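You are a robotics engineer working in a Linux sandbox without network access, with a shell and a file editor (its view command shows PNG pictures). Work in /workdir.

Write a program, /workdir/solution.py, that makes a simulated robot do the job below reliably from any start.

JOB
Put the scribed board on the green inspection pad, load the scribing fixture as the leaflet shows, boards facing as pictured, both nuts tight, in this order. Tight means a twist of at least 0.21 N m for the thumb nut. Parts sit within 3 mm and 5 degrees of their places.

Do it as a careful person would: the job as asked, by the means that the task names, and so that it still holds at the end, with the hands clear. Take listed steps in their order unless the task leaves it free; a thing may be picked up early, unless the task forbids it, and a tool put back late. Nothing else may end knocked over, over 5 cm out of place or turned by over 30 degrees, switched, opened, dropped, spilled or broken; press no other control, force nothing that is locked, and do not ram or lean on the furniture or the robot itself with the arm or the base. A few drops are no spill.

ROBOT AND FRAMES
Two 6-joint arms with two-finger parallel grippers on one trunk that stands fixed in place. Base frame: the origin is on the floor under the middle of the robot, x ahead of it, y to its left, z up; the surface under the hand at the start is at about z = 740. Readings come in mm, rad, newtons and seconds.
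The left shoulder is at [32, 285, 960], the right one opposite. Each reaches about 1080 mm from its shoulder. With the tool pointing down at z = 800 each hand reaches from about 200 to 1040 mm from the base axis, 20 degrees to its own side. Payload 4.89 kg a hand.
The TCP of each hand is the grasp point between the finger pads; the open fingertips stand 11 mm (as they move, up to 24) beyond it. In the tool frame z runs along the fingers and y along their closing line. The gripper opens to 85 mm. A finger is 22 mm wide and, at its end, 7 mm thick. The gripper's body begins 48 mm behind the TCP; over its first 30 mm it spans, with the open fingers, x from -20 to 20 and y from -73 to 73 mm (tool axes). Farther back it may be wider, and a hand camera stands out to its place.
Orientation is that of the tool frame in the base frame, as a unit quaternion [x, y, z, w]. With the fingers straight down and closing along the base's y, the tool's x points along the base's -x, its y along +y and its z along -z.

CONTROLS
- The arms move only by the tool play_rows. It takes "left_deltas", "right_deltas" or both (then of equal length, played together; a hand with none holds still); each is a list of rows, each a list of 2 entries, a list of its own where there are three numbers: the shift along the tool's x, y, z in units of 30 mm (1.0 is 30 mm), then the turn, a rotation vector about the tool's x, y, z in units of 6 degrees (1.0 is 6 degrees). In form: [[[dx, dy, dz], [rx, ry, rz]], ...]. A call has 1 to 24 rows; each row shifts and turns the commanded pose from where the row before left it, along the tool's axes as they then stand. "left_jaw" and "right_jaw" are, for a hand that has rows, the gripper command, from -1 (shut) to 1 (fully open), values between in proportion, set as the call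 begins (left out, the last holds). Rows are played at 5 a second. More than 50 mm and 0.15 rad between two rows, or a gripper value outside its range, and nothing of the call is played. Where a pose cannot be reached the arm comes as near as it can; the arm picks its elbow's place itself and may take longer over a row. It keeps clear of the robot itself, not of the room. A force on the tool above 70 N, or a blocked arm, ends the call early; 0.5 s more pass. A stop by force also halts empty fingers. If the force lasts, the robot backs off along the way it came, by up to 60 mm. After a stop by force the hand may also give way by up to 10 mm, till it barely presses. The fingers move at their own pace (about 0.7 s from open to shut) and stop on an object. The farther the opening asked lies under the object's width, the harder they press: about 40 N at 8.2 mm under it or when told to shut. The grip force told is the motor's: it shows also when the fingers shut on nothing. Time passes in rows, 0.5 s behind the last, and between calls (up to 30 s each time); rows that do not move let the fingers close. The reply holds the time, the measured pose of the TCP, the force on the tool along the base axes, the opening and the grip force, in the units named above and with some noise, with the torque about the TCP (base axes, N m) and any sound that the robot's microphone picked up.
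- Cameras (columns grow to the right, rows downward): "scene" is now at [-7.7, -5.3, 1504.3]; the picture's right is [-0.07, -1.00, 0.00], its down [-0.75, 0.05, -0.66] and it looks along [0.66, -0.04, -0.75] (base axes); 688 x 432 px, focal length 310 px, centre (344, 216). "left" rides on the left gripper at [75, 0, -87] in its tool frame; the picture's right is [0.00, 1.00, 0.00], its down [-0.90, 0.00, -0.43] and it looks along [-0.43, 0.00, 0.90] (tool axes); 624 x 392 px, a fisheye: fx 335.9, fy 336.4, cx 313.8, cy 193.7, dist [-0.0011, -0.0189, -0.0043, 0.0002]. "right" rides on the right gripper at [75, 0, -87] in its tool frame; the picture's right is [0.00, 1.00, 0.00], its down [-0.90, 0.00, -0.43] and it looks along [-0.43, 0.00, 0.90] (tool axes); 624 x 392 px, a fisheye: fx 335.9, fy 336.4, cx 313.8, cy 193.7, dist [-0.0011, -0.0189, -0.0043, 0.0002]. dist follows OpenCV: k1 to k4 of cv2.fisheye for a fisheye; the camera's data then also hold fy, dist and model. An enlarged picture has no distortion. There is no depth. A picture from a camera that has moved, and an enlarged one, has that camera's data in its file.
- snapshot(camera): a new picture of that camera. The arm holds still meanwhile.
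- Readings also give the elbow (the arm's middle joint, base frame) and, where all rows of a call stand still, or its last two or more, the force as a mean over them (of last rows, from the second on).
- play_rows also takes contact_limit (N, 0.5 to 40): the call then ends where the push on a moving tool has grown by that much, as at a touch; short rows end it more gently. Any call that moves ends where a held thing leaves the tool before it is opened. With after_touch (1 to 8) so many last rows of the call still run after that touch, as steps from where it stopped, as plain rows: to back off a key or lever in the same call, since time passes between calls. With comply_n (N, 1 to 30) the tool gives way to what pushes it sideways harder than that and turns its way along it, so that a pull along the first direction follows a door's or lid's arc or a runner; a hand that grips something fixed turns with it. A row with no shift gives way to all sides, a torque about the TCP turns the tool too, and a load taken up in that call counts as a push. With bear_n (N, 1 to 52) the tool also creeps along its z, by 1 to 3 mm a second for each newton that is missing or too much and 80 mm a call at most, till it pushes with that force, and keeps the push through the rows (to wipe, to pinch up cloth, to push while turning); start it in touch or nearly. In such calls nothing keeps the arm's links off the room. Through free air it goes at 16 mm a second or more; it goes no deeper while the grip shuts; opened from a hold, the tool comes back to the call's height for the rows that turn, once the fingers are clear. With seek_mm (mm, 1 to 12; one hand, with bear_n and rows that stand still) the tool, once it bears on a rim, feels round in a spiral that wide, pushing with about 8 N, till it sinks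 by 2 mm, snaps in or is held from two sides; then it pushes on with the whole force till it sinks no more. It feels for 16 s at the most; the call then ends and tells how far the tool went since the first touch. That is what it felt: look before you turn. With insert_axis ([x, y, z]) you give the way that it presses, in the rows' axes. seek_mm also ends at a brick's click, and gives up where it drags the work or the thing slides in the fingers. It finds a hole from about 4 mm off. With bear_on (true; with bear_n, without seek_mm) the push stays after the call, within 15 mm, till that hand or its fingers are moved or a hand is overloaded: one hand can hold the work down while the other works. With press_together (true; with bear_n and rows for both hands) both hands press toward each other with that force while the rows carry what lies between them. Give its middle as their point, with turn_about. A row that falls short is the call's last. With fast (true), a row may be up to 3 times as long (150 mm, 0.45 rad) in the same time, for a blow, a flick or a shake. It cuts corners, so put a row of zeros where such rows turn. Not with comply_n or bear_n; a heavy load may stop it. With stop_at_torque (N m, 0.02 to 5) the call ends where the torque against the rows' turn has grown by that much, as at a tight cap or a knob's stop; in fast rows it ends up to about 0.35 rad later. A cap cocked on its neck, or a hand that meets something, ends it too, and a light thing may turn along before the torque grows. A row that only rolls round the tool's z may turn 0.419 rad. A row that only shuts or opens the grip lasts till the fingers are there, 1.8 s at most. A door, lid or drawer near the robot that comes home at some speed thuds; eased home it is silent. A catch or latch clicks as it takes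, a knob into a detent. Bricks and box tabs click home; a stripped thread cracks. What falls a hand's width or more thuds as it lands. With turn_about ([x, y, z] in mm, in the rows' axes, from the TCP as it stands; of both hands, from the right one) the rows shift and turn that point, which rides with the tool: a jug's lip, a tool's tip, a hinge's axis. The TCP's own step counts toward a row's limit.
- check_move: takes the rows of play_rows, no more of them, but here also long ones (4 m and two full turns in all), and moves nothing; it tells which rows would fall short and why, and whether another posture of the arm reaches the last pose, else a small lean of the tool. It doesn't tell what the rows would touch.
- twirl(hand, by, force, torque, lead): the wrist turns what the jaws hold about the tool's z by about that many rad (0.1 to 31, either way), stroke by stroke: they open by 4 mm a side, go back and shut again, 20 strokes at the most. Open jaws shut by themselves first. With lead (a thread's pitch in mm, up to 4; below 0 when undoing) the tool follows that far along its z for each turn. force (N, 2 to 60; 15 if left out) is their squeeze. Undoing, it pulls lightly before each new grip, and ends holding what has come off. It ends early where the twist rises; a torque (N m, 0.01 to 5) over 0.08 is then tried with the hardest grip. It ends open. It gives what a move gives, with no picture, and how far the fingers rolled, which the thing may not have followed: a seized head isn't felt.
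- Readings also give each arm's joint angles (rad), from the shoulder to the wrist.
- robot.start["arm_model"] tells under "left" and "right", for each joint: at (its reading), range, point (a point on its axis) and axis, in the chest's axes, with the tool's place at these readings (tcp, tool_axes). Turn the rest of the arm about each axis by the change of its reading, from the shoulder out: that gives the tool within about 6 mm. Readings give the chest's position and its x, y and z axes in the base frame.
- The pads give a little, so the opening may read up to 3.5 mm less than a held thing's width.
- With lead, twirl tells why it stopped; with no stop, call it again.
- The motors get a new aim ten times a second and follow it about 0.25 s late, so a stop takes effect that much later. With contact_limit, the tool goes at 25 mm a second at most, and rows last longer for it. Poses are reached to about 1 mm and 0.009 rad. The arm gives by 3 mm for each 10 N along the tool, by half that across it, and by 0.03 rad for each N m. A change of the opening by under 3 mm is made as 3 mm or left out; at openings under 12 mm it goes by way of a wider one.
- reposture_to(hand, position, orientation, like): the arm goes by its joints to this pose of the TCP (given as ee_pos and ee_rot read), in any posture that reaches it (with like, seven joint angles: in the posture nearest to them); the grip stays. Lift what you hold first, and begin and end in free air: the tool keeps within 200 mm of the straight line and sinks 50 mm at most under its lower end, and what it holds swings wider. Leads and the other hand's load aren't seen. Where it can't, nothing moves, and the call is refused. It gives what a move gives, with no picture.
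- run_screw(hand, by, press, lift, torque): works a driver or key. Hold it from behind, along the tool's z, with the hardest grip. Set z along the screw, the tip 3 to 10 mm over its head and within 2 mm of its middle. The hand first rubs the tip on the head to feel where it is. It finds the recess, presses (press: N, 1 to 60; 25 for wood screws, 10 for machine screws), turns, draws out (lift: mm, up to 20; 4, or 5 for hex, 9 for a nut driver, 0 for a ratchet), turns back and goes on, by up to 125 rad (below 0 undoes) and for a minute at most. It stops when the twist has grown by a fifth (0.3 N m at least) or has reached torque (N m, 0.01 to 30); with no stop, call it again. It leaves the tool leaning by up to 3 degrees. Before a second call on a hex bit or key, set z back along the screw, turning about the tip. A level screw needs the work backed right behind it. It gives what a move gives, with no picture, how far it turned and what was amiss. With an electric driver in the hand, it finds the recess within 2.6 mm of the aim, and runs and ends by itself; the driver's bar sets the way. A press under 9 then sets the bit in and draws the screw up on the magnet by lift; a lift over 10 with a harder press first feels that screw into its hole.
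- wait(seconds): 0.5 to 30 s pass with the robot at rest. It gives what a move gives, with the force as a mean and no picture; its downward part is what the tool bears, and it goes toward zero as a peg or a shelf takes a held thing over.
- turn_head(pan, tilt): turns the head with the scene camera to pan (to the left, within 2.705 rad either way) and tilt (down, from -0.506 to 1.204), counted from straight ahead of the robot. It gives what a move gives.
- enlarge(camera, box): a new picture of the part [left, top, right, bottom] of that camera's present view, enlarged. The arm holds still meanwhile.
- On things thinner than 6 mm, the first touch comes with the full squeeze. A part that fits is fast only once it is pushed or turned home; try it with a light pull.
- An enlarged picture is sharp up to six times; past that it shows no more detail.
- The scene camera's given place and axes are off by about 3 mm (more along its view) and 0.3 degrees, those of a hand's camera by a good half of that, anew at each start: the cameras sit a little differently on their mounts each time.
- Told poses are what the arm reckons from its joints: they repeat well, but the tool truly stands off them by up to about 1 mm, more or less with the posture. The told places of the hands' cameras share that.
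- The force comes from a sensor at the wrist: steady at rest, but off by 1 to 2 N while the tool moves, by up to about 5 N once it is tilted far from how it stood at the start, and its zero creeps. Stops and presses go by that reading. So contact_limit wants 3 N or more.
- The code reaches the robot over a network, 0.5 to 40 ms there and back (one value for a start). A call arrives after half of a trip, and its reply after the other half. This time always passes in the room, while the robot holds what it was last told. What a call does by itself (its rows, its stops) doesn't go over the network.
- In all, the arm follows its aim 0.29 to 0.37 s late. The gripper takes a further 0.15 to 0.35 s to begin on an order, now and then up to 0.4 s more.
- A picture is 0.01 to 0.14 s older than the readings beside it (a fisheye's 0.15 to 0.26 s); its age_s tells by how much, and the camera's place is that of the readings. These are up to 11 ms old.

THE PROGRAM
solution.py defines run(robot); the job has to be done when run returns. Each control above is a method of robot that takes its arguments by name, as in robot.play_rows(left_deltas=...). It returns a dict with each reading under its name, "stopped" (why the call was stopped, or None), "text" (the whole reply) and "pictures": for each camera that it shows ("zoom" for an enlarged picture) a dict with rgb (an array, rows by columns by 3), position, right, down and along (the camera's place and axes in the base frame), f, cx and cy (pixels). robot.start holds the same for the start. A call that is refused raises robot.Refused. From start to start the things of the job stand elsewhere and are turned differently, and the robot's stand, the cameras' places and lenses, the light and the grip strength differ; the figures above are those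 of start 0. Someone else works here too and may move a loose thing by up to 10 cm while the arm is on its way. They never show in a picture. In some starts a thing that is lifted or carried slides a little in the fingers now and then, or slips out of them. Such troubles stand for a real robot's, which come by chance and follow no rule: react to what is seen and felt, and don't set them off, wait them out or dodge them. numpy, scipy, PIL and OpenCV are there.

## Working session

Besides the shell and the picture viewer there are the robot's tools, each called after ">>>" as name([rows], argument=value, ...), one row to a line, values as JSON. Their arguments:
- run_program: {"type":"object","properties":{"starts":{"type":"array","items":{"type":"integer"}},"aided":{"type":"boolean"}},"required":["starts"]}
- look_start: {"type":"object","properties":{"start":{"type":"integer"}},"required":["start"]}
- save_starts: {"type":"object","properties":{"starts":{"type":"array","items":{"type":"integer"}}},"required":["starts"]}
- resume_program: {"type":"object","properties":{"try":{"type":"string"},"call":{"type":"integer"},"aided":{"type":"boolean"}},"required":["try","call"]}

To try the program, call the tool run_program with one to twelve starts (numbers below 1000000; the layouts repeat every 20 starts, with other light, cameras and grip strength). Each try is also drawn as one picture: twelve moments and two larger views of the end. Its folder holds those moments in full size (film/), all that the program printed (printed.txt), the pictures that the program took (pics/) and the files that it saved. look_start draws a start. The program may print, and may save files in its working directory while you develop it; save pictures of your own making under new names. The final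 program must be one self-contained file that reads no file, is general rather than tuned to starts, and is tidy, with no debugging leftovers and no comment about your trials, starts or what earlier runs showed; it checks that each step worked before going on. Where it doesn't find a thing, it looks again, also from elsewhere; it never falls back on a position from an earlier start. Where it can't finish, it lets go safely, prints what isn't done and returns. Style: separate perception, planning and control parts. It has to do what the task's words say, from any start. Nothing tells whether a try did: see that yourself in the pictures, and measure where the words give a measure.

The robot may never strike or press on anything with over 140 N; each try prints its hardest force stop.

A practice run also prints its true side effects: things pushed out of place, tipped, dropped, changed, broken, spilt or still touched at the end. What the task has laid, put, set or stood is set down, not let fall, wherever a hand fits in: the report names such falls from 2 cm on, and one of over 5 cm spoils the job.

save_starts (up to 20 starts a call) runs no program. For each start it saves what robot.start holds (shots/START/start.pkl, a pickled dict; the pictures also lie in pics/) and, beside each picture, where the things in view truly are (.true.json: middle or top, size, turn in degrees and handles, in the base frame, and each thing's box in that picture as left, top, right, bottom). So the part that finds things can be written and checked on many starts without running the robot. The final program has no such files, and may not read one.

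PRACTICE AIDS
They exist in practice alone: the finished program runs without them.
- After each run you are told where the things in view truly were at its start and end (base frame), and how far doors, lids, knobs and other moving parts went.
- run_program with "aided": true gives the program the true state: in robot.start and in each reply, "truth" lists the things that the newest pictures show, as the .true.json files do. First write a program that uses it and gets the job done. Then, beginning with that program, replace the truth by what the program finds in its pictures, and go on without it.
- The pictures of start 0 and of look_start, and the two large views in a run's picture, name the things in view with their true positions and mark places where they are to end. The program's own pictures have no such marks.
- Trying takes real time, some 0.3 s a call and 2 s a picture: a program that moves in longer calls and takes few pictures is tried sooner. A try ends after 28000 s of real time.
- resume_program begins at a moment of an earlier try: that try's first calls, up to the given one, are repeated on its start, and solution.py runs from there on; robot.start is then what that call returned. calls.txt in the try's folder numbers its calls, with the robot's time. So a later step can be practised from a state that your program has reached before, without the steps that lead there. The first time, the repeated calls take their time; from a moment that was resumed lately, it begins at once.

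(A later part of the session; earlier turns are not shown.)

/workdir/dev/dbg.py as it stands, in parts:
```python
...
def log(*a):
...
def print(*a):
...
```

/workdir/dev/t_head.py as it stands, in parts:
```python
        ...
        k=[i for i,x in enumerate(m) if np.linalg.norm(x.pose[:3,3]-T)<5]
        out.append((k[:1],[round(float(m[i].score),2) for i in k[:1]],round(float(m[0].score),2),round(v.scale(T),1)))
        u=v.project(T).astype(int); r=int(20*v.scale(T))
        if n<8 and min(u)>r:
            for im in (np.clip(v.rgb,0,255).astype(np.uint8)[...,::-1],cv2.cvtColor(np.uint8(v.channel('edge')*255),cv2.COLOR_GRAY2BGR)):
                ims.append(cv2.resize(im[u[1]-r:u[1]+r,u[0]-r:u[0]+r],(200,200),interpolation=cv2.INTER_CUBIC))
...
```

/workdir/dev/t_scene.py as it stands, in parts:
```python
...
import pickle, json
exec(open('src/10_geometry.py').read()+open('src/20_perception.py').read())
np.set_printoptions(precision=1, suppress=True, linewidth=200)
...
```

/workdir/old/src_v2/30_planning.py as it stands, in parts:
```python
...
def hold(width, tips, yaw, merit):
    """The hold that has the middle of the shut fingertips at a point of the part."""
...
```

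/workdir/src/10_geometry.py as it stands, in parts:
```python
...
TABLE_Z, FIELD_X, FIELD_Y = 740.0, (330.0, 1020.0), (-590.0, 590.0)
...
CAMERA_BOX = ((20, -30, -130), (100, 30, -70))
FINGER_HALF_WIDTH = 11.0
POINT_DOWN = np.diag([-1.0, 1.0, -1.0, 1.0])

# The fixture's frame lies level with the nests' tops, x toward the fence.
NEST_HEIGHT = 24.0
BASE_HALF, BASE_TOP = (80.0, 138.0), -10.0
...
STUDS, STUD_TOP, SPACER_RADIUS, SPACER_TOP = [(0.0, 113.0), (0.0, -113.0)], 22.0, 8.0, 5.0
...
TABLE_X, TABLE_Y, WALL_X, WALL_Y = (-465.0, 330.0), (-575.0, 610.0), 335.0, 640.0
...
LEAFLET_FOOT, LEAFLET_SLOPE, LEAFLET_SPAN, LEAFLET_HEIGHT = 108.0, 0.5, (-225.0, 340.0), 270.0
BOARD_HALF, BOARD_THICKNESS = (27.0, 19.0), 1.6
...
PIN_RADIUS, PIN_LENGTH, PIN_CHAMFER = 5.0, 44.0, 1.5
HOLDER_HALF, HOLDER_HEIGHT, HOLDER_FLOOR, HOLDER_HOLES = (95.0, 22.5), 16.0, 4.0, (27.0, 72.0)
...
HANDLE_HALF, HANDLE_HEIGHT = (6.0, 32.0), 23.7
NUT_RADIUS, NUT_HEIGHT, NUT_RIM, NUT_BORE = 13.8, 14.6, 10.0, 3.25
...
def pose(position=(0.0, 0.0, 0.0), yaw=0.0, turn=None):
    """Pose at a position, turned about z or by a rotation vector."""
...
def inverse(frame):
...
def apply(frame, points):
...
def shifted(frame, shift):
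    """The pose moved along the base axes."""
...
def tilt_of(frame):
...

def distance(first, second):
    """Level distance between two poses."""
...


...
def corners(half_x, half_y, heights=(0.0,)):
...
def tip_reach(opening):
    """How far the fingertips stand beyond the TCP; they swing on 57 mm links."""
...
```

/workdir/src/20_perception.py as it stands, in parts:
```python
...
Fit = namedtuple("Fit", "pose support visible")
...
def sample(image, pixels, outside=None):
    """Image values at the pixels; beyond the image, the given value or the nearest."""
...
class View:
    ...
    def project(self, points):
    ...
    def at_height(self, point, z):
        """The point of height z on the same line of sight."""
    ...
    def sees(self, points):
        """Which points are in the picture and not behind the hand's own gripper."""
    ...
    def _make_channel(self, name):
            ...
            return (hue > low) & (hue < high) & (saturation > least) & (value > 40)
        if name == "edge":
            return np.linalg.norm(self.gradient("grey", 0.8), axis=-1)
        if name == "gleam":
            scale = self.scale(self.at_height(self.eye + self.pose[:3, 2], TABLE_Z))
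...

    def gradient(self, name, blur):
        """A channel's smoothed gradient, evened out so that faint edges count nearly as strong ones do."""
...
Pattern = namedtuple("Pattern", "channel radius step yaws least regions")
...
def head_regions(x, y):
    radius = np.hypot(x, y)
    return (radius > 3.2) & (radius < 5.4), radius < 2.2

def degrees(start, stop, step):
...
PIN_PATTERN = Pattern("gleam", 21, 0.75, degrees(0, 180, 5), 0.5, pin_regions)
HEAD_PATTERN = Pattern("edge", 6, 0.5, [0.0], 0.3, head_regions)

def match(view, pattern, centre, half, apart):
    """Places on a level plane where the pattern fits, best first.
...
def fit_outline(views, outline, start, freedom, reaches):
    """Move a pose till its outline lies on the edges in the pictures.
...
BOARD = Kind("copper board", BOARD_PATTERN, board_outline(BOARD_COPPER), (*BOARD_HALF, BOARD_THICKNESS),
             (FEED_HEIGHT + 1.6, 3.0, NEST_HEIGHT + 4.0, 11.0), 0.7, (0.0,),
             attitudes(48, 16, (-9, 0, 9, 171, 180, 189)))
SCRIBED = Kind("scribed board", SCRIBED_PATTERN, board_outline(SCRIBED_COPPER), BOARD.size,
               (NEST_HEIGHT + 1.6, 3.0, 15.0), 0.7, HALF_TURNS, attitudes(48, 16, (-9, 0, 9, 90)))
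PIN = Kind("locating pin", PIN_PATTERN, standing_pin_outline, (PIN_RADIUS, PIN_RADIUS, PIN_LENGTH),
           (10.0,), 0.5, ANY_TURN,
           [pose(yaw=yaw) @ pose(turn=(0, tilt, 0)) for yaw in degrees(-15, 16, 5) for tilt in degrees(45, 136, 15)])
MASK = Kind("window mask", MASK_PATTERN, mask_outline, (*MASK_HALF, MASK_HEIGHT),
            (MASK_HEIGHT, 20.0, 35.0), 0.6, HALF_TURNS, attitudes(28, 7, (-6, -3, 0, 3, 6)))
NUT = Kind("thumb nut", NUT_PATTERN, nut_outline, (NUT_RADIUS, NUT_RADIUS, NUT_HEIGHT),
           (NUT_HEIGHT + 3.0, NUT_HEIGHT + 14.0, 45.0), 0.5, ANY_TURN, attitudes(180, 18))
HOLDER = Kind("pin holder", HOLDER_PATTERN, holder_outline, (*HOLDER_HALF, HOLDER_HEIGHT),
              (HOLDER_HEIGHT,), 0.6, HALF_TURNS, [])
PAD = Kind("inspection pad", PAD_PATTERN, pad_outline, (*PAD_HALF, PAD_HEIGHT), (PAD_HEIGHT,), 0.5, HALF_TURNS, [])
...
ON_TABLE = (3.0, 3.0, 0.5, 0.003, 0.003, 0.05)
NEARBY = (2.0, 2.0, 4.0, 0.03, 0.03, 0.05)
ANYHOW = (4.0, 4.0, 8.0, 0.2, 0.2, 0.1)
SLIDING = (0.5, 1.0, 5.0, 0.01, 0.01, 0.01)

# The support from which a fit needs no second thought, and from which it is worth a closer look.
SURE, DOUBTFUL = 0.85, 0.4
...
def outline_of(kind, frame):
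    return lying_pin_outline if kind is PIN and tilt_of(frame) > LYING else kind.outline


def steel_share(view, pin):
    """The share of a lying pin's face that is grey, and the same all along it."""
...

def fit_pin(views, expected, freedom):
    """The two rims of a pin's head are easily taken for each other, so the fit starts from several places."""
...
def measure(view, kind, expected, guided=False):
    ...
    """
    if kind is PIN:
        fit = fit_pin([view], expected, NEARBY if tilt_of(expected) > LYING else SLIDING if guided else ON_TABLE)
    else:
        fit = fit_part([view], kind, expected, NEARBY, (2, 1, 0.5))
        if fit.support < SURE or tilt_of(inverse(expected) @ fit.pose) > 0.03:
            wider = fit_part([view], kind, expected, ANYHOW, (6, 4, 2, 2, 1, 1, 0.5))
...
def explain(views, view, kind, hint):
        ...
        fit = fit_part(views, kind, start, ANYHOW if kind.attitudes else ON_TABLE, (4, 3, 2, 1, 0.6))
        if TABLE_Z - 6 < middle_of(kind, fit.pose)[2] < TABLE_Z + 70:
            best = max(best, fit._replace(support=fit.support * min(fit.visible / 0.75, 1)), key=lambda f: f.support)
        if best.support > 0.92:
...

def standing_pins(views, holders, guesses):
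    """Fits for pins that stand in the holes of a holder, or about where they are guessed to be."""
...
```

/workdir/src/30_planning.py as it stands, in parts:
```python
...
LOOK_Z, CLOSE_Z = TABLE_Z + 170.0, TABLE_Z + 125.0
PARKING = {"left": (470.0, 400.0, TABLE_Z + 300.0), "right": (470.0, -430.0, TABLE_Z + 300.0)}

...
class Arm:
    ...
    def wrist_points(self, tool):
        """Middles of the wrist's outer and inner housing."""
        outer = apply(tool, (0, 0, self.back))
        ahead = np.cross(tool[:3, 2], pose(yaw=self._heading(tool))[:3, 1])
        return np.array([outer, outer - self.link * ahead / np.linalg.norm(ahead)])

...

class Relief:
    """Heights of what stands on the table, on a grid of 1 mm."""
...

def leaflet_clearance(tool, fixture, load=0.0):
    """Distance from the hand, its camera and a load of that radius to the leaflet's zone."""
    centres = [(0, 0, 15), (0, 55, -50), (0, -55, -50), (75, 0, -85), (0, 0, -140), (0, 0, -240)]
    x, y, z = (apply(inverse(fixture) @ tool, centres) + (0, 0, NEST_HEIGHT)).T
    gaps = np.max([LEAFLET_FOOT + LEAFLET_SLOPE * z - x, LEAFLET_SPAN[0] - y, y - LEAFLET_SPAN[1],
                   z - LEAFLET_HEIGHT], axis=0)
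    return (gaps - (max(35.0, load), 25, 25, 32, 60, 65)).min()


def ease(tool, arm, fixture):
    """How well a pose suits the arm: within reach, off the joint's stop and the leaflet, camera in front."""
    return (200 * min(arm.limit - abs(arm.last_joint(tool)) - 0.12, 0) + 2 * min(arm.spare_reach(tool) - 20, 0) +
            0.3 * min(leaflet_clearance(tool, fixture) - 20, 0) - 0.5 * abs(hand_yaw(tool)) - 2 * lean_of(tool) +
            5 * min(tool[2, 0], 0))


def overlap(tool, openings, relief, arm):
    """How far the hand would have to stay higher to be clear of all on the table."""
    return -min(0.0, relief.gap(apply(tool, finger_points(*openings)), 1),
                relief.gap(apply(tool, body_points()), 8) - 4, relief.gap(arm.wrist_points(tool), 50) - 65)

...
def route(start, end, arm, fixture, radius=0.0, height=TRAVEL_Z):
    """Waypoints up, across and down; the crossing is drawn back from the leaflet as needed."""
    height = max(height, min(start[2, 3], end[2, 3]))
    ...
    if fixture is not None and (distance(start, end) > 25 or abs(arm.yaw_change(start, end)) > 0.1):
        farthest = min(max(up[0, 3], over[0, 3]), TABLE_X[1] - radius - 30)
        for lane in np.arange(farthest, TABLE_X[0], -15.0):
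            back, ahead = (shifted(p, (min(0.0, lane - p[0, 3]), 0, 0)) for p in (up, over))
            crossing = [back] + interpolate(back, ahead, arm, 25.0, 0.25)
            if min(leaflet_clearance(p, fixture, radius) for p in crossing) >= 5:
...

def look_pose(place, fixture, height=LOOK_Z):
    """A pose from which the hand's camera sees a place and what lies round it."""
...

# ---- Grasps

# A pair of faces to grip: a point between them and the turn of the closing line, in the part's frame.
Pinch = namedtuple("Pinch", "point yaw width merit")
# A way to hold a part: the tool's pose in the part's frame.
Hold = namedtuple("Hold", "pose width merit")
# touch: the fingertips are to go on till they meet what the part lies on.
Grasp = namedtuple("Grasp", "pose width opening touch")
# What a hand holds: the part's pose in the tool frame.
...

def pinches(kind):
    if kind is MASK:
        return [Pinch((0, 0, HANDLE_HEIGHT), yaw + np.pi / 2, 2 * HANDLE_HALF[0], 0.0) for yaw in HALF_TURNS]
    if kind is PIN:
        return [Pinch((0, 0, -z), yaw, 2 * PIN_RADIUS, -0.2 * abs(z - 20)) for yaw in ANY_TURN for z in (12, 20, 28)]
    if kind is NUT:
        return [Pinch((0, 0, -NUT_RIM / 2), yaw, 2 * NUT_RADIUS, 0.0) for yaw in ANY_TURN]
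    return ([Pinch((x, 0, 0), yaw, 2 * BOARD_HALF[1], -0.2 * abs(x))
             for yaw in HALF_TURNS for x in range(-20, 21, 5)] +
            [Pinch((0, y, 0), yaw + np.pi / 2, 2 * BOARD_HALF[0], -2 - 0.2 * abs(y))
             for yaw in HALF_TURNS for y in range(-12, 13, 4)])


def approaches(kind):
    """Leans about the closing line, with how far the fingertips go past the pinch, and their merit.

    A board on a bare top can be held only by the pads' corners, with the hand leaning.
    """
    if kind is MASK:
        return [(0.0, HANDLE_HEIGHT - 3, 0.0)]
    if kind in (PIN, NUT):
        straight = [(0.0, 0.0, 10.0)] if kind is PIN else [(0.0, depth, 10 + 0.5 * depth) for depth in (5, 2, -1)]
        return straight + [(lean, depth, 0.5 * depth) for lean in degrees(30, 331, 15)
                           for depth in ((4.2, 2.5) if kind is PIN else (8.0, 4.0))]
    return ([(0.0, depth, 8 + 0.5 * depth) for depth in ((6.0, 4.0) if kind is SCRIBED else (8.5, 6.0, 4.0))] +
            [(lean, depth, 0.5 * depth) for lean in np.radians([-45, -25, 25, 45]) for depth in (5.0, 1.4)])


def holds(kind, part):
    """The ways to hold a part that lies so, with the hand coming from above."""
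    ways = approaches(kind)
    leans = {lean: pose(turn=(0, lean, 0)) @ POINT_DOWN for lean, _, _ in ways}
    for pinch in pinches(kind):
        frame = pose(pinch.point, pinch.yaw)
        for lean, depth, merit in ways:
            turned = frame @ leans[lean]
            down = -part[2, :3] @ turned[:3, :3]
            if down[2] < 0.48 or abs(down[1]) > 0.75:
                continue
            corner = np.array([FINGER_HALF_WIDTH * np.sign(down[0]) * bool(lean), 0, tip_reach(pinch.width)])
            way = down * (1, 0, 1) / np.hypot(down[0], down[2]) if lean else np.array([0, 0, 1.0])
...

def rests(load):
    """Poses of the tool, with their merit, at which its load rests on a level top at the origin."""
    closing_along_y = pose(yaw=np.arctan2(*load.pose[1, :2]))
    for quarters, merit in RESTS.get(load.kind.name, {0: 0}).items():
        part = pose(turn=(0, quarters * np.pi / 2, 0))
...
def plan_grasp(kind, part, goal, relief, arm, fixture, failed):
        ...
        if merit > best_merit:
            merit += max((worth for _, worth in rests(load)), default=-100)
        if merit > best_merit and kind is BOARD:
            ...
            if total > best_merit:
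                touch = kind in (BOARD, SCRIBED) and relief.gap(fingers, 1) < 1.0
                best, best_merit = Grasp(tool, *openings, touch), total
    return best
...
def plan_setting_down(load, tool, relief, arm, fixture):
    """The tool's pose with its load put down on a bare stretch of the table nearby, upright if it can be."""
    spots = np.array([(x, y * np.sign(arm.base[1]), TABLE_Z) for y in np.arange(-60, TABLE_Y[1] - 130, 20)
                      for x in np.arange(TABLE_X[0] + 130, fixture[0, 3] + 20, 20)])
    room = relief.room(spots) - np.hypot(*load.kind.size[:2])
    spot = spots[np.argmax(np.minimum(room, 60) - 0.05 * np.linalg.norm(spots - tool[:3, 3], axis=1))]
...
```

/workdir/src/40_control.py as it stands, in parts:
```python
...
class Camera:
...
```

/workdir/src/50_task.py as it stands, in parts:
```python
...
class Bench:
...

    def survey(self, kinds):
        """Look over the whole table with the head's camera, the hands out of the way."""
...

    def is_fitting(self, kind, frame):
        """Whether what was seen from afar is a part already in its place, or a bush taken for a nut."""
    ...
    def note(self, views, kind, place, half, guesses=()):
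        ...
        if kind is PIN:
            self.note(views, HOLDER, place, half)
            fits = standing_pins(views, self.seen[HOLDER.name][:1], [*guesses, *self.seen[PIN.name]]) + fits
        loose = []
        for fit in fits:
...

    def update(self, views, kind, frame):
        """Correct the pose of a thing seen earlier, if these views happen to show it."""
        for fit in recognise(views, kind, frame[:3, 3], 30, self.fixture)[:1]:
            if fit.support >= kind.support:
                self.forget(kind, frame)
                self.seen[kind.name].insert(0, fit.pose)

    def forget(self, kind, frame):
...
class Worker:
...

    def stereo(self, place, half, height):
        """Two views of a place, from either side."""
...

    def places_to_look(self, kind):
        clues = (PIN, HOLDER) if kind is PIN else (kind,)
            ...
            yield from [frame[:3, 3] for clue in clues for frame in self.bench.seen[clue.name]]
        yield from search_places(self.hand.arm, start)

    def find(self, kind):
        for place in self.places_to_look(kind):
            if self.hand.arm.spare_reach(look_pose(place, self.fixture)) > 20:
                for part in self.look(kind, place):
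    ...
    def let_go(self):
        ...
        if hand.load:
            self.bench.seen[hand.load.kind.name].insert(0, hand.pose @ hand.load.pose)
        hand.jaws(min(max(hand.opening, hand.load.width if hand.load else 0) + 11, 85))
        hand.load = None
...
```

View /workdir/out/t.jpg

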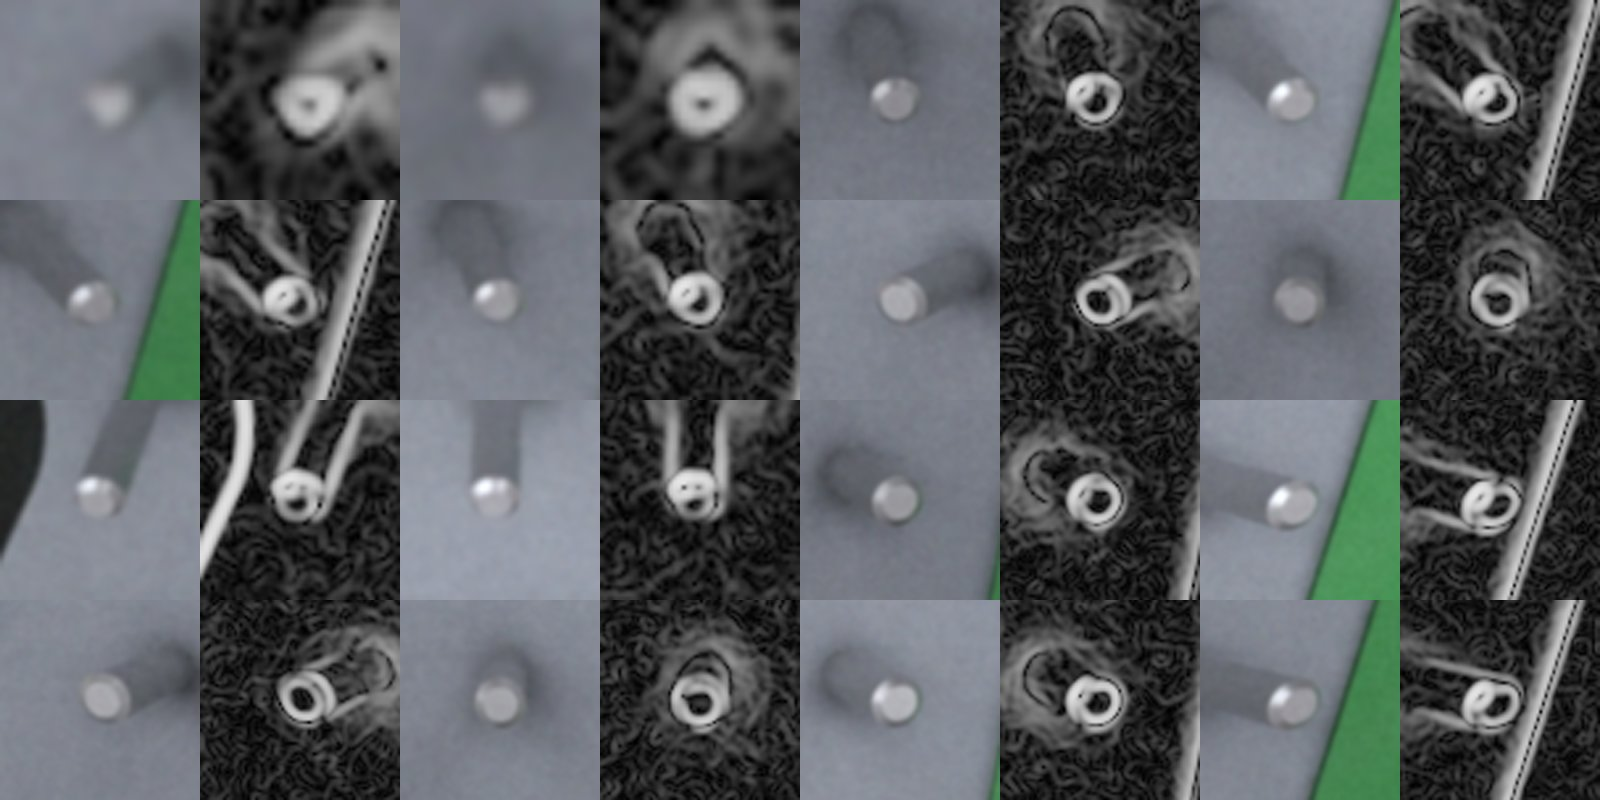

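```bash
cd /workdir && python3 - <<'EOF'
def sub(f,a,b,n=1):
    s=open(f).read(); assert s.count(a)>=1,(f,a); open(f,'w').write(s.replace(a,b,n))
p='src/20_perception.py'
sub(p,'''        if name == "edge":
            return np.linalg.norm(self.gradient("grey", 0.8), axis=-1)
''','')
sub(p,'return (radius > 3.2) & (radius < 5.4), radius < 2.2','return radius < 3.2, (radius > 5.2) & (radius < 8)')
sub(p,'Pattern("edge", 6, 0.5, [0.0], 0.3, head_regions)','Pattern("gleam", 8, 0.5, [0.0], 0.4, head_regions)')
EOF
sed -i "s/v.channel('edge')/v.channel('gleam')/; s/round(v.scale(T),1)/round(float(v.scale(T)),1)/" dev/t_head.py; python3 dev/t_head.py
```

```text
455 [554.2 -45.8 784. ] (624, 624, 3) [([66], [0.45], 0.76, 0.7), ([54], [0.42], 0.77, 0.7)]
488 [ 514.5  -165.95  784.  ] (624, 624, 3) [([2], [0.79], 0.96, 1.8), ([1], [0.79], 0.93, 1.8)]
492 [ 496.25 -182.85  784.  ] (624, 624, 3) [([2], [0.69], 0.76, 1.4), ([0], [0.75], 0.75, 1.4)]
518 [579.75 -40.15 784.  ] (624, 624, 3) [([2], [0.7], 0.78, 1.9), ([5], [0.59], 0.96, 1.9)]
530 [419.55 -40.1  784.  ] (624, 624, 3) [([3], [0.64], 0.77, 1.4), ([1], [0.75], 0.76, 1.4)]
538 [ 578.8 -199.8  784. ] (624, 624, 3) [([2], [0.6], 0.96, 1.9), ([1], [0.57], 0.57, 1.9)]
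661 [580.45 -39.95 784.  ] (624, 624, 3) [([8], [0.58], 0.8, 1.9), ([5], [0.64], 0.97, 1.9)]
673 [ 580.15 -199.65  784.  ] (624, 624, 3) [([1], [0.83], 0.96, 1.9), ([0], [0.56], 0.56, 1.9)]
```

```bash
cd /workdir && cat > dev/ed.py <<'EOF'
def sub(f,a,b):
    s=open(f).read(); assert s.count(a)==1,(f,s.count(a),a); open(f,'w').write(s.replace(a,b))
g,p,pl,c,t=['/workdir/src/'+n for n in ('10_geometry.py','20_perception.py','30_planning.py','40_control.py','50_task.py')]
EOF
python3 - <<'EOF'
exec(open('/workdir/dev/ed.py').read())
# ---------- geometry
sub(g,'''def distance(first, second):''','''def righted(pin):
    """The same pin with its upper end as its top, and its y level."""
    if pin[2, 2] < 0:
        pin = pin @ pose((0, 0, -PIN_LENGTH), turn=(np.pi, 0, 0))
    return pin @ pose(yaw=np.arctan2(-pin[2, 1], -pin[2, 0]))


def distance(first, second):''')
# ---------- perception
sub(p,'''SLIDING = (0.5, 1.0, 5.0, 0.01, 0.01, 0.01)
''','''SLIDING = (0.5, 1.0, 5.0, 0.01, 0.01, 0.01)
ROLLING = (0.5, 2.0, 2.0, 0.05, 0.005, 0.001)
''')
s=open(p).read()
a=s.index('def steel_share'); b=s.index('def fit_pin')
s=s[:a]+'''def looks_like_pin(view, pin):
    """Whether a lying pin's face is grey, the same all along it, and unlike what lies beyond its ends."""
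    x, y, _ = apply(inverse(pin), view.eye)
    depths = np.append(np.arange(4, PIN_LENGTH - 3, 1.5), (-5, PIN_LENGTH + 5))
    angle, depth = np.meshgrid(np.arctan2(y, x) + np.linspace(-0.9, 0.9, 9), depths)
    points = apply(pin, np.stack([PIN_RADIUS * np.cos(angle), PIN_RADIUS * np.sin(angle), -depth], -1))
    colours = sample(view.rgb, view.project(points))
    grey = colours.mean(-1)
    plain = (abs(grey / np.median(grey, axis=0) - 1) < 0.15) & (np.ptp(colours, axis=-1) < 0.2 * grey)
    return np.mean(plain[:-2] | ~view.sees(points[:-2])) > 0.75 and plain[-2:].mean(1).max() < 0.8


def fit_part(views, kind, start, freedom, reaches):
    return fit_outline(views, outline_of(kind, start), start, freedom, reaches)


'''+s[b:]
open(p,'w').write(s)
sub(p,'''        fit = fit_pin([view], expected, NEARBY if tilt_of(expected) > LYING else SLIDING if guided else ON_TABLE)''',
'''        fit = fit_pin([view], expected, SLIDING if guided else ROLLING if tilt_of(expected) > LYING else ON_TABLE)''')
sub(p,'''    return lying_pin_outline if kind is PIN and tilt_of(frame) > LYING else kind.outline''',
'''    return lying_pin_outline if kind is PIN and tilt_of(frame) > LYING else kind.outline''')
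sub(p,'''        if TABLE_Z - 6 < middle_of(kind, fit.pose)[2] < TABLE_Z + 70:
''','''        if kind is PIN:
            steel = np.mean([looks_like_pin(other, fit.pose) for other in views]) >= 0.5
            fit = Fit(righted(fit.pose), fit.support * steel, fit.visible)
        if TABLE_Z - 6 < middle_of(kind, fit.pose)[2] < TABLE_Z + 70:
''')
sub(p,'''def standing_pins(views, holders, guesses):''','''def pin_heads(views, centre, half, fixture):
    """Poses at which two views agree on a small bright disc, as high as an upright pin's head."""
    level = (*centre[:2], TABLE_Z + PIN_LENGTH)
    sight_lines = [[np.array([view.at_height(found.pose[:3, 3], level[2] + rise) for rise in range(-3, 32)])
                    for found in match(view, HEAD_PATTERN, level, (half, half), 8)[:15]] for view in views[:2]]
    heads = []
    for first, second in product(*sight_lines):
        gaps = np.linalg.norm(first - second, axis=1)
        head = pose((first + second)[gaps.argmin()] / 2)
        if (gaps.min() < 1.2 and on_bench(views[0], head, fixture) and
                all(distance(head, fixture @ pose((*stud, 0))) > 8 for stud in STUDS)):
            heads.append(head)
    return heads


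def standing_pins(views, holders, guesses):''')
sub(p,'''(HOLDER_HEIGHT,), 0.6, HALF_TURNS, [])''','''(HOLDER_HEIGHT,), 0.8, HALF_TURNS, [])''')
# ---------- planning
sub(pl,'''        """Middles of the wrist's outer and inner housing."""
        outer = apply(tool, (0, 0, self.back))
        ahead = np.cross(tool[:3, 2], pose(yaw=self._heading(tool))[:3, 1])
        return np.array([outer, outer - self.link * ahead / np.linalg.norm(ahead)])''','''        """Middles of the wrist's outer and inner housing, and of the forearm's end."""
        outer, side = apply(tool, (0, 0, self.back)), pose(yaw=self._heading(tool))[:3, 1]
        ahead = np.cross(tool[:3, 2], side)
        inner = outer - self.link * ahead / np.linalg.norm(ahead)
        return np.array([outer, inner, inner - self.offset * side])''')
s=open(pl).read()
a=s.index('class Relief'); b=s.index('def leaflet_clearance')
s=s[:a]+s[a:b].replace('TABLE_X','FIELD_X').replace('TABLE_Y','FIELD_Y')+s[b:]
open(pl,'w').write(s)
sub(pl,'''def leaflet_clearance(tool, fixture, load=0.0):
    """Distance from the hand, its camera and a load of that radius to the leaflet's zone."""
    centres = [(0, 0, 15), (0, 55, -50), (0, -55, -50), (75, 0, -85), (0, 0, -140), (0, 0, -240)]
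    x, y, z = (apply(inverse(fixture) @ tool, centres) + (0, 0, NEST_HEIGHT)).T
    gaps = np.max([LEAFLET_FOOT + LEAFLET_SLOPE * z - x, LEAFLET_SPAN[0] - y, y - LEAFLET_SPAN[1],
                   z - LEAFLET_HEIGHT], axis=0)
    return (gaps - (max(35.0, load), 25, 25, 32, 60, 65)).min()


def ease(tool, arm, fixture):
    """How well a pose suits the arm: within reach, off the joint's stop and the leaflet, camera in front."""
    return (200 * min(arm.limit - abs(arm.last_joint(tool)) - 0.12, 0) + 2 * min(arm.spare_reach(tool) - 20, 0) +
            0.3 * min(leaflet_clearance(tool, fixture) - 20, 0) - 0.5 * abs(hand_yaw(tool)) - 2 * lean_of(tool) +
            5 * min(tool[2, 0], 0))
''','''def leaflet_clearance(tool, fixture, load=0.0):
    """Distance from the hand, its camera and a load of that radius to the leaflet's zone."""
    x, y, z = (apply(inverse(fixture) @ tool, HAND_BALLS) + (0, 0, NEST_HEIGHT)).T
    gaps = np.max([LEAFLET_FOOT + LEAFLET_SLOPE * z - x, LEAFLET_SPAN[0] - y, y - LEAFLET_SPAN[1],
                   z - LEAFLET_HEIGHT], axis=0)
    return min((gaps - HAND_RADII).min(), gaps[0] - load)


def wall_clearance(tool, arm, fixture):
    """Distances from hand and wrist to the wall behind and to the wall on the left."""
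    balls = np.vstack([apply(tool, HAND_BALLS), arm.wrist_points(tool)]) - fixture[:3, 3]
    return (WALL_X, WALL_Y) - (balls[:, :2] + np.append(HAND_RADII, [WRIST_RADIUS] * 3)[:, None]).max(0)


def ease(tool, arm, fixture):
    """How well a pose suits the arm: within reach, off the joint's stop, leaflet and walls, camera in front."""
    return (200 * min(arm.limit - abs(arm.last_joint(tool)) - 0.12, 0) + 2 * min(arm.spare_reach(tool) - 20, 0) +
            0.3 * min(leaflet_clearance(tool, fixture) - 20, 0) + 3 * min(*wall_clearance(tool, arm, fixture), 0) -
            0.5 * abs(hand_yaw(tool)) - 2 * lean_of(tool) + 5 * min(tool[2, 0], 0))
''')
sub(pl,'relief.gap(arm.wrist_points(tool), 50) - 65)','relief.gap(arm.wrist_points(tool), 50) - WRIST_RADIUS)')
sub(g,'''FINGER_HALF_WIDTH = 11.0
''','''FINGER_HALF_WIDTH = 11.0
# Balls that enclose fingers, body and camera, and the wrist's housings.
HAND_BALLS = ((0, 0, 15), (0, 55, -50), (0, -55, -50), (75, 0, -85), (0, 0, -140), (0, 0, -240))
HAND_RADII, WRIST_RADIUS = (35, 25, 25, 32, 60, 65), 65
''')
sub(pl,'''    """Waypoints up, across and down; the crossing is drawn back from the leaflet as needed."""''','''    """Waypoints up, across and down; the crossing is drawn back from leaflet and walls as needed."""''')
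sub(pl,'''        farthest = min(max(up[0, 3], over[0, 3]), TABLE_X[1] - radius - 30)
        for lane in np.arange(farthest, TABLE_X[0], -15.0):
            back, ahead = (shifted(p, (min(0.0, lane - p[0, 3]), 0, 0)) for p in (up, over))
''','''        room = np.min([wall_clearance(p, arm, fixture) for p in interpolate(up, over, arm, 50.0, 0.25)], axis=0)
        farthest = min(max(up[0, 3], over[0, 3]) + min(room[0], 0), fixture[0, 3] + WALL_X - radius - 30)
        for lane in np.arange(farthest, FIELD_X[0], -15.0):
            back, ahead = (shifted(p, (min(0.0, lane - p[0, 3]), min(room[1], 0), 0)) for p in (up, over))
''')
s=open(pl).read()
a=s.index('def look_pose'); b=s.index('# ---- Grasps')
s=s[:a]+'''def look_poses(place, arm, fixture, height=LOOK_Z, offsets=PAIR):
    """Poses from which the hand's camera sees a place and what lies round it."""
    tools = [hand_pose((place[0] - 10 + x, place[1] + y, height)) for x, y in offsets]
    while True:
        behind, beside = np.min([wall_clearance(tool, arm, fixture) for tool in tools], axis=0)
        too_far = behind < 30 or min(leaflet_clearance(tool, fixture) for tool in tools) < 15
        if not too_far and beside > 0:
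            return tools
        tools = [shifted(tool, (-10 * too_far, -10 * (beside <= 0), 0)) for tool in tools]


def own_side(arm, fixture, xs, ys):
    """A grid of places on the table, counted from the fixture with y toward the arm's own side."""
    return np.array([(*(fixture[:2, 3] + (x, y * np.sign(arm.base[1]))), TABLE_Z) for x in xs for y in ys])


def search_places(arm, near, fixture):
    """Places from which a hand's looks cover its side of the table, the nearest first."""
    places = own_side(arm, fixture, range(-280, 220, 160), range(-140, 520, 160))
    return sorted(places, key=lambda place: np.linalg.norm(place - near))


'''+s[b:]
open(pl,'w').write(s)
sub(pl,'''PARKING = {''','''PAIR, TRIANGLE = ((0, -40), (0, 40)), ((0, -40), (0, 40), (-50, 0))
PARKING = {''')
sub(pl,'''# A pair of faces to grip: a point between them and the turn of the closing line, in the part's frame.
Pinch = namedtuple("Pinch", "point yaw width merit")
# A way to hold a part: the tool's pose in the part's frame.
Hold = namedtuple("Hold", "pose width merit")
# touch: the fingertips are to go on till they meet what the part lies on.
''','''# A pair of faces to grip: a pose between them, with y along the closing line, in the part's frame.
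Pinch = namedtuple("Pinch", "pose width merit")
# A way to hold a part: the tool's pose in the part's frame.
# touch: the fingertips are to go on till they meet what the part lies on.
Hold = namedtuple("Hold", "pose width merit touch")
''')
s=open(pl).read()
a=s.index('def pinches'); b=s.index('def rests')
s=s[:a]+'''def pinches(kind):
    if kind is MASK:
        return [Pinch(pose((0, 0, HANDLE_HEIGHT), yaw + np.pi / 2), 2 * HANDLE_HALF[0], 0.0) for yaw in HALF_TURNS]
    if kind is NUT:
        return [Pinch(pose((0, 0, -NUT_RIM / 2), yaw), 2 * NUT_RADIUS, 0.0) for yaw in ANY_TURN]
    if kind is PIN:
        by_the_ends = pose((4.2, 0, -PIN_LENGTH / 2), turn=(0, -np.pi / 2, 0))
        return ([Pinch(pose((0, 0, -z), yaw), 2 * PIN_RADIUS, -0.2 * abs(z - 20))
                 for yaw in ANY_TURN for z in (12, 20, 28)] +
                [Pinch(by_the_ends @ pose((0, y, 0), yaw + np.pi / 2), PIN_LENGTH, -0.5 * abs(y))
                 for yaw in HALF_TURNS for y in range(-9, 10, 3)])
    return ([Pinch(pose((x, 0, 0), yaw), 2 * BOARD_HALF[1], -0.2 * abs(x))
             for yaw in HALF_TURNS for x in range(-20, 21, 5)] +
            [Pinch(pose((0, y, 0), yaw + np.pi / 2), 2 * BOARD_HALF[0], -2 - 0.2 * abs(y))
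             for yaw in HALF_TURNS for y in range(-12, 13, 4)])


def approaches(kind):
    """Leans about the closing line, with how far the fingertips go past the pinch, and their merit.

    A board on a bare top can be held only by the pads' corners, with the hand leaning.
    """
    if kind is MASK:
        return [(0.0, HANDLE_HEIGHT - 3, 0.0)]
    if kind in (PIN, NUT):
        straight = [(0.0, 0.0, 10.0)] if kind is PIN else [(0.0, depth, 10 + 0.5 * depth) for depth in (5, 2, -1)]
        return straight + [(lean, depth, 0.5 * depth) for lean in degrees(30, 331, 15)
                           for depth in ((4.2, 2.5) if kind is PIN else (8.0, 4.0))]
    return ([(0.0, depth, 8 + 0.5 * depth) for depth in ((6.0, 4.0) if kind is SCRIBED else (8.5, 6.0, 4.0))] +
            [(lean, depth, 1.5 * depth - 5) for lean in np.radians([-45, -25, 25, 45]) for depth in (5.0, 3.0, 1.4)])


def holds(kind, part):
    """The ways to hold a part that lies so, with the hand coming from above."""
    ways = approaches(kind)
    leans = {lean: pose(turn=(0, lean, 0)) @ POINT_DOWN for lean, _, _ in ways}
    for pinch in pinches(kind):
        for lean, depth, merit in ways:
            turned = pinch.pose @ leans[lean]
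            down = -part[2, :3] @ turned[:3, :3]
            if down[2] < 0.48 or abs(down[1]) > 0.75:
                continue
            corner = np.array([FINGER_HALF_WIDTH * np.sign(down[0]) * bool(lean), 0, tip_reach(pinch.width)])
            way = down * (1, 0, 1) / np.hypot(down[0], down[2]) if lean else np.array([0, 0, 1.0])
            yield Hold(turned @ pose(depth * way - corner), pinch.width, pinch.merit + merit, bool(lean) and depth < 4.5)


'''+s[b:]
open(pl,'w').write(s)
sub(pl,'''    closing_along_y = pose(yaw=np.arctan2(*load.pose[1, :2]))
''','''    if abs(load.pose[1, 2]) > 0.7:
        return
    closing_along_y = pose(yaw=np.arctan2(*load.pose[1, :2]))
''')
sub(pl,'rests(load)), default=-100)','rests(load)), default=-40)')
sub(pl,'''                touch = kind in (BOARD, SCRIBED) and relief.gap(fingers, 1) < 1.0
                best, best_merit = Grasp(tool, *openings, touch), total''','''                best, best_merit = Grasp(tool, *openings, hold.touch or relief.gap(fingers, 1) < 1.0), total''')
sub(pl,'''    spots = np.array([(x, y * np.sign(arm.base[1]), TABLE_Z) for y in np.arange(-60, TABLE_Y[1] - 130, 20)
                      for x in np.arange(TABLE_X[0] + 130, fixture[0, 3] + 20, 20)])
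''','''    spots = own_side(arm, fixture, range(-240, 20, 20), range(-60, 400, 20))
''')
# ---------- task
s=open(t).read()
a=s.index('    def survey'); b=s.index('    def is_fitting')
s=s[:a]+s[a:b].replace('TABLE_X','FIELD_X').replace('TABLE_Y','FIELD_Y')+s[b:]
a=s.index('    def stereo'); b=s.index('    def places_to_look')
s=s[:a]+'''    def stereo(self, place, half, height, offsets):
        """Views of a place from several sides."""
        hand, views = self.hand, []
        if hand.opening < 80:
            hand.jaws(85)
        tools = look_poses(place, hand.arm, self.fixture, height, offsets)
        for tool in sorted(tools, key=lambda tool: distance(tool, hand.pose)):
            self.travel(tool)
            views.append(hand.view(place + corners(half, half)))
        return views

    def look(self, kind, place, half=120.0):
        """Look round a place for loose things of a kind, and at what lies next to them.

        Yields their poses, the nearest first; what is unclear or lies askew gets a closer look.
        """
        bench, place = self.bench, np.append(place[:2], TABLE_Z + 20)
        views = self.stereo(place, half + 0.5 * max(kind.size[:2]) + 40 * (kind is PIN),
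                            LOOK_Z + 40 * (kind is MASK), PAIR)
        if kind is PIN:
            bench.update(views, HOLDER, place, 110)
        fits = bench.note(views, kind, place, half)
        for other in (HOLDER, MASK, NUT) * bool(fits):
            if other is not kind:
                bench.update(views, other, place, 30)
        for fit in sorted(fits, key=lambda fit: (fit.support < kind.support, distance(fit.pose, pose(place)))):
            if kind not in (MASK, PAD) and (fit.support < kind.support or tilt_of(fit.pose) > ASKEW):
                middle = middle_of(kind, fit.pose)
                fit = max(bench.note(self.stereo(middle, 48, CLOSE_Z, TRIANGLE), kind, middle, 18, [fit.pose]),
                          key=lambda closer: closer.support - 0.01 * distance(closer.pose, pose(middle)), default=None)
            if fit and fit.support >= kind.support:
                yield fit.pose

'''+s[b:]
open(t,'w').write(s)
sub(t,'search_places(self.hand.arm, start)','search_places(self.hand.arm, start, self.fixture)')
sub(t,'''        for place in self.places_to_look(kind):
            if self.hand.arm.spare_reach(look_pose(place, self.fixture)) > 20:''','''        arm = self.hand.arm
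        for place in self.places_to_look(kind):
            if min(arm.spare_reach(tool) for tool in look_poses(place, arm, self.fixture)) > 10:''')
sub(t,'''            self.note(views, HOLDER, place, half)
            fits = standing_pins(views, self.seen[HOLDER.name][:1], [*guesses, *self.seen[PIN.name]]) + fits
''','''            guesses = [*pin_heads(views, place, half, self.fixture), *guesses, *self.seen[PIN.name]]
            fits = standing_pins(views, self.seen[HOLDER.name], guesses) + fits
''')
sub(t,'''    def update(self, views, kind, frame):
        """Correct the pose of a thing seen earlier, if these views happen to show it."""
        for fit in recognise(views, kind, frame[:3, 3], 30, self.fixture)[:1]:
            if fit.support >= kind.support:
                self.forget(kind, frame)
                self.seen[kind.name].insert(0, fit.pose)
''','''    def update(self, views, kind, place, half):
        """Correct the poses of things seen earlier near a place, if these views show them clearly."""
        for index, frame in enumerate(self.seen[kind.name]):
            if distance(frame, pose(place)) < max(kind.size) + 130:
                for fit in recognise(views, kind, frame[:3, 3], half, self.fixture)[:1]:
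                    if fit.support >= 0.8:
                        self.seen[kind.name][index] = fit.pose
''')
sub(t,'''            self.bench.seen[hand.load.kind.name].insert(0, hand.pose @ hand.load.pose)
''','''            part = hand.pose @ hand.load.pose
            self.bench.seen[hand.load.kind.name].insert(0, righted(part) if hand.load.kind is PIN else part)
''')
EOF
./build.sh; grep -n "TABLE_X\|TABLE_Y\|look_pose(" src/*.py
cat > dev/t_pin2.py <<'EOF'
import sys
__name__='m'
exec(open('/workdir/dev/t_meas.py').read())
FX={'7':None}
def fixture_of(run):
    import re
    l=[l for l in open(run+'/log.txt') if ' calib ' in l][-1]
    m=re.findall(r'\[([-\d.]+) ([-\d.]+) ([-\d.]+)\|',l)[-1]; return pose([float(x) for x in m])
import re
for run,calls in (('021_start17',(343,368,372,388,416,420,436,440)),('021_start7',(491,516,520,536,540)),('021_start13',(400,454,458)),('021_start10',(431,488,492,496,518,530,538))):
    run='runs/'+run; fx=fixture_of(run)
    for call in calls:
        l=[l for l in open(run+'/log.txt') if l.startswith('#%d '%call) and 'recognise pin' in l][0]
        m=re.search(r'pin \[\s*([-\d.]+)\s+([-\d.]+)\s*\] ([\d.]+)',l); c=np.array([float(m[1]),float(m[2]),760]); half=float(m[3])
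        V=[load(run+'/d%d_r%d_pin.pkl'%(call,i))[1] for i in (0,1)]
        t=time.time(); fits=recognise(V,PIN,c,half,fx); t1=time.time()-t
        heads=pin_heads(V,c,half,fx); st=standing_pins(V,[],heads)
        print(run[9:],call,c[:2],half,'%.1fs %.1fs'%(t1,time.time()-t-t1),['%s t%.0f %.2f'%(np.round(middle_of(PIN,f.pose),1),np.degrees(tilt_of(f.pose)),f.support) for f in fits if f.support>0.3],'HEADS',len(heads),['%s %.2f'%(np.round(f.pose[:3,3],1),f.support) for f in st])
EOF
python3 dev/t_pin2.py; python3 dev/t_stray.py pin
```

```text
2066 solution.py
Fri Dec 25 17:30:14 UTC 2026
src/10_geometry.py:49:TABLE_X, TABLE_Y, WALL_X, WALL_Y = (-465.0, 330.0), (-575.0, 610.0), 335.0, 640.0
src/20_perception.py:645:    return (TABLE_X[0] + 25 < x < TABLE_X[1] - 25 and TABLE_Y[0] + 25 < y < TABLE_Y[1] - 25 and
start17 343 [ 632. -240.] 120.0 3.3s 0.1s ['[ 615.  -156.   760.5] t72 0.61', '[ 638.6 -193.7  764.7] t89 0.57', '[ 722.5 -124.8  740.6] t45 0.57', '[ 639.2 -160.5  747.4] t49 0.56', '[ 660.9 -204.7  744.7] t44 0.41'] HEADS 0 []
start17 368 [645. -47.] 120.0 5.7s 2.2s ['[736.6  14.4 761.1] t74 0.90', '[ 666.1 -154.3  744.3] t86 0.85', '[734.   29.7 757.3] t87 0.64', '[750.4  29.9 760.4] t73 0.58'] HEADS 3 ['[729.6 -47.6 790.3] 0.67', '[708.9 -41.2 815.5] 0.66', '[709.7  30.8 789.1] 0.59']
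start17 372 [ 667. -157.] 18.0 0.8s 0.0s ['[ 662.5 -152.   744.4] t87 0.74'] HEADS 0 []
start17 388 [ 621. -173.] 120.0 3.3s 1.7s ['[ 666.  -153.3  744.7] t90 0.85', '[ 698.5 -127.1  756.4] t44 0.73', '[ 718.4 -122.1  746.4] t45 0.68', '[ 652.5 -163.2  744.8] t46 0.47'] HEADS 3 ['[662.  -61.9 791. ] 0.49', '[639.6 -64.7 795. ] 0.48']
start17 416 [ 721. -114.] 120.0 4.0s 3.9s ['[ 665.4 -153.7  743.6] t87 0.70'] HEADS 7 ['[673.8 -34.  787.8] 0.34', '[672.7 -46.  794. ] 0.35', '[669.6 -48.4 812.4] 0.35', '[673.2   3.6 787.9] 0.36', '[672.8 -53.5 792.9] 0.36', '[669.  -55.6 812.5] 0.33', '[794.2 -26.2 783.2] 0.50']
start17 420 [ 662. -154.] 18.0 0.8s 0.0s ['[ 661.7 -151.6  746.4] t78 0.64'] HEADS 0 []
start17 436 [ 664. -132.] 120.0 4.3s 1.3s ['[ 665.6 -153.   744.9] t89 0.85', '[717.9 -81.9 758.1] t43 0.63'] HEADS 2 ['[664.4 -47.9 795.6] 0.41', '[664.7 -58.4 795.3] 0.43']
start17 440 [ 663. -152.] 18.0 0.8s 0.0s ['[ 662.5 -151.6  743.8] t83 0.76'] HEADS 0 []
start7 491 [ 503. -149.] 120.0 1.1s 0.1s ['[542.2 -82.9 749.3] t77 0.60'] HEADS 0 []
start7 516 [663. 193.] 120.0 5.0s 2.6s ['[622.6 149.4 744.7] t87 0.77', '[761.6  73.2 749. ] t61 0.64'] HEADS 4 ['[713.2 105.2 813.3] 0.57', '[725.6  94.2 797.9] 0.66', '[730.8 100.8 790.9] 0.58', '[706.8  93.2 795.4] 0.52']
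start7 520 [623. 150.] 18.0 0.8s 0.5s ['[619.6 150.7 742.7] t90 0.61'] HEADS 1 ['[601.7 146.9 791.4] 0.29']
start7 536 [625. 172.] 120.0 3.6s 1.9s ['[618.1 150.5 746.5] t78 0.65'] HEADS 3 ['[532.7 104.6 812.9] 0.43', '[530.5  95.  794.6] 0.43', '[530.8 101.1 792.7] 0.40']
start7 540 [620. 151.] 18.0 0.8s 0.0s ['[620.  150.6 744.7] t90 0.61'] HEADS 0 []
start13 400 [ 509. -232.] 120.0 2.0s 0.1s ['[ 531.2 -151.2  758.7] t65 0.65', '[ 548.7 -170.3  747.8] t79 0.59'] HEADS 0 []
start13 454 [ 552. -151.] 120.0 3.8s 0.7s ['[580.3 -54.7 743. ] t81 0.63', '[588.2 -39.5 744.3] t42 0.58', '[666.1 -30.7 754.4] t63 0.57'] HEADS 1 ['[628.5 -40.2 796.9] 0.39']
start13 458 [578. -56.] 18.0 0.8s 0.0s ['[581.1 -55.8 746.4] t87 0.75'] HEADS 0 []
start10 431 [ 488. -233.] 120.0 3.9s 1.1s ['[ 495.8 -148.7  764.7] t53 0.69', '[ 518.  -190.3  742.9] t65 0.53', '[ 491.7 -153.2  791.6] t43 0.40'] HEADS 2 ['[ 488.5 -151.2  790.4] 0.56', '[ 490.8 -199.3  792.2] 0.49']
start10 488 [ 524. -166.] 120.0 0.1s 0.6s [] HEADS 1 ['[543.4 -87.1 783.5] 0.66']
start10 492 [ 506. -183.] 120.0 0.1s 0.5s [] HEADS 1 ['[543.8 -86.7 782.3] 0.64']
start10 496 [ 485. -226.] 120.0 1.0s 0.1s [] HEADS 0 []
start10 518 [590. -40.] 120.0 3.9s 1.8s [] HEADS 4 ['[543.3 -86.9 783.2] 0.80', '[522.6  21.  791.8] 0.48', '[520.7  12.2 810.4] 0.46', '[522.8  13.  796.8] 0.45']
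start10 530 [430. -40.] 120.0 1.4s 0.5s ['[521.6  26.1 754.8] t72 0.67', '[516.8  15.4 791.6] t74 0.59'] HEADS 1 ['[543.4 -87.4 783.5] 0.84']
start10 538 [ 590. -200.] 120.0 0.5s 0.2s ['[ 672.6 -133.8  786.5] t42 0.54'] HEADS 1 ['[543.7 -85.8 782.5] 0.72']
017_start14/s335_pin.pkl [ 510. -135.  745.]
   4.3s ['0.82 d3.2 t89', '0.00 d121.0 t0', '0.00 d109.7 t0', '0.00 d132.4 t0', '0.00 d114.6 t0', '0.00 d115.0 t0', '0.00 d29.0 t0', '0.00 d98.7 t0', '0.00 d95.5 t0'] [-0.08 -0.35 -3.21]
   0.9s ['0.72 d2.9 t89'] [ 0.41  0.5  -2.82]
017_start14/s361_pin.pkl [573.  18. 754.]
   4.5s ['0.63 d116.3 t44', '0.60 d2.7 t73', '0.00 d105.4 t0', '0.00 d110.2 t0', '0.00 d73.7 t0', '0.00 d70.9 t0', '0.00 d80.5 t0', '0.00 d78.7 t0', '0.00 d82.0 t0'] [83.04 73.05 36.  ]
   0.8s ['0.73 d0.9 t71'] [-0.03 -0.2  -0.85]
018_start5/s349_pin.pkl [587.  -5. 759.]
   3.7s ['0.90 d3.9 t78', '0.00 d74.7 t0', '0.00 d71.5 t0', '0.00 d59.6 t0', '0.00 d43.6 t0', '0.00 d88.5 t0', '0.00 d72.5 t0'] [-1.34 -0.08 -3.7 ]
   0.8s ['0.84 d2.6 t87'] [-2.4   1.03 -0.23]
018_start5/s375_pin.pkl [ 627. -192.  745.]
   3.7s ['0.70 d186.8 t35', '0.69 d4.7 t83', '0.00 d116.2 t0', '0.00 d176.9 t0', '0.00 d176.9 t0', '0.00 d138.8 t0', '0.00 d127.9 t0'] [-39.44 181.07  23.4 ]
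   0.8s ['0.92 d1.9 t90'] [-0.64  0.59 -1.64]
```

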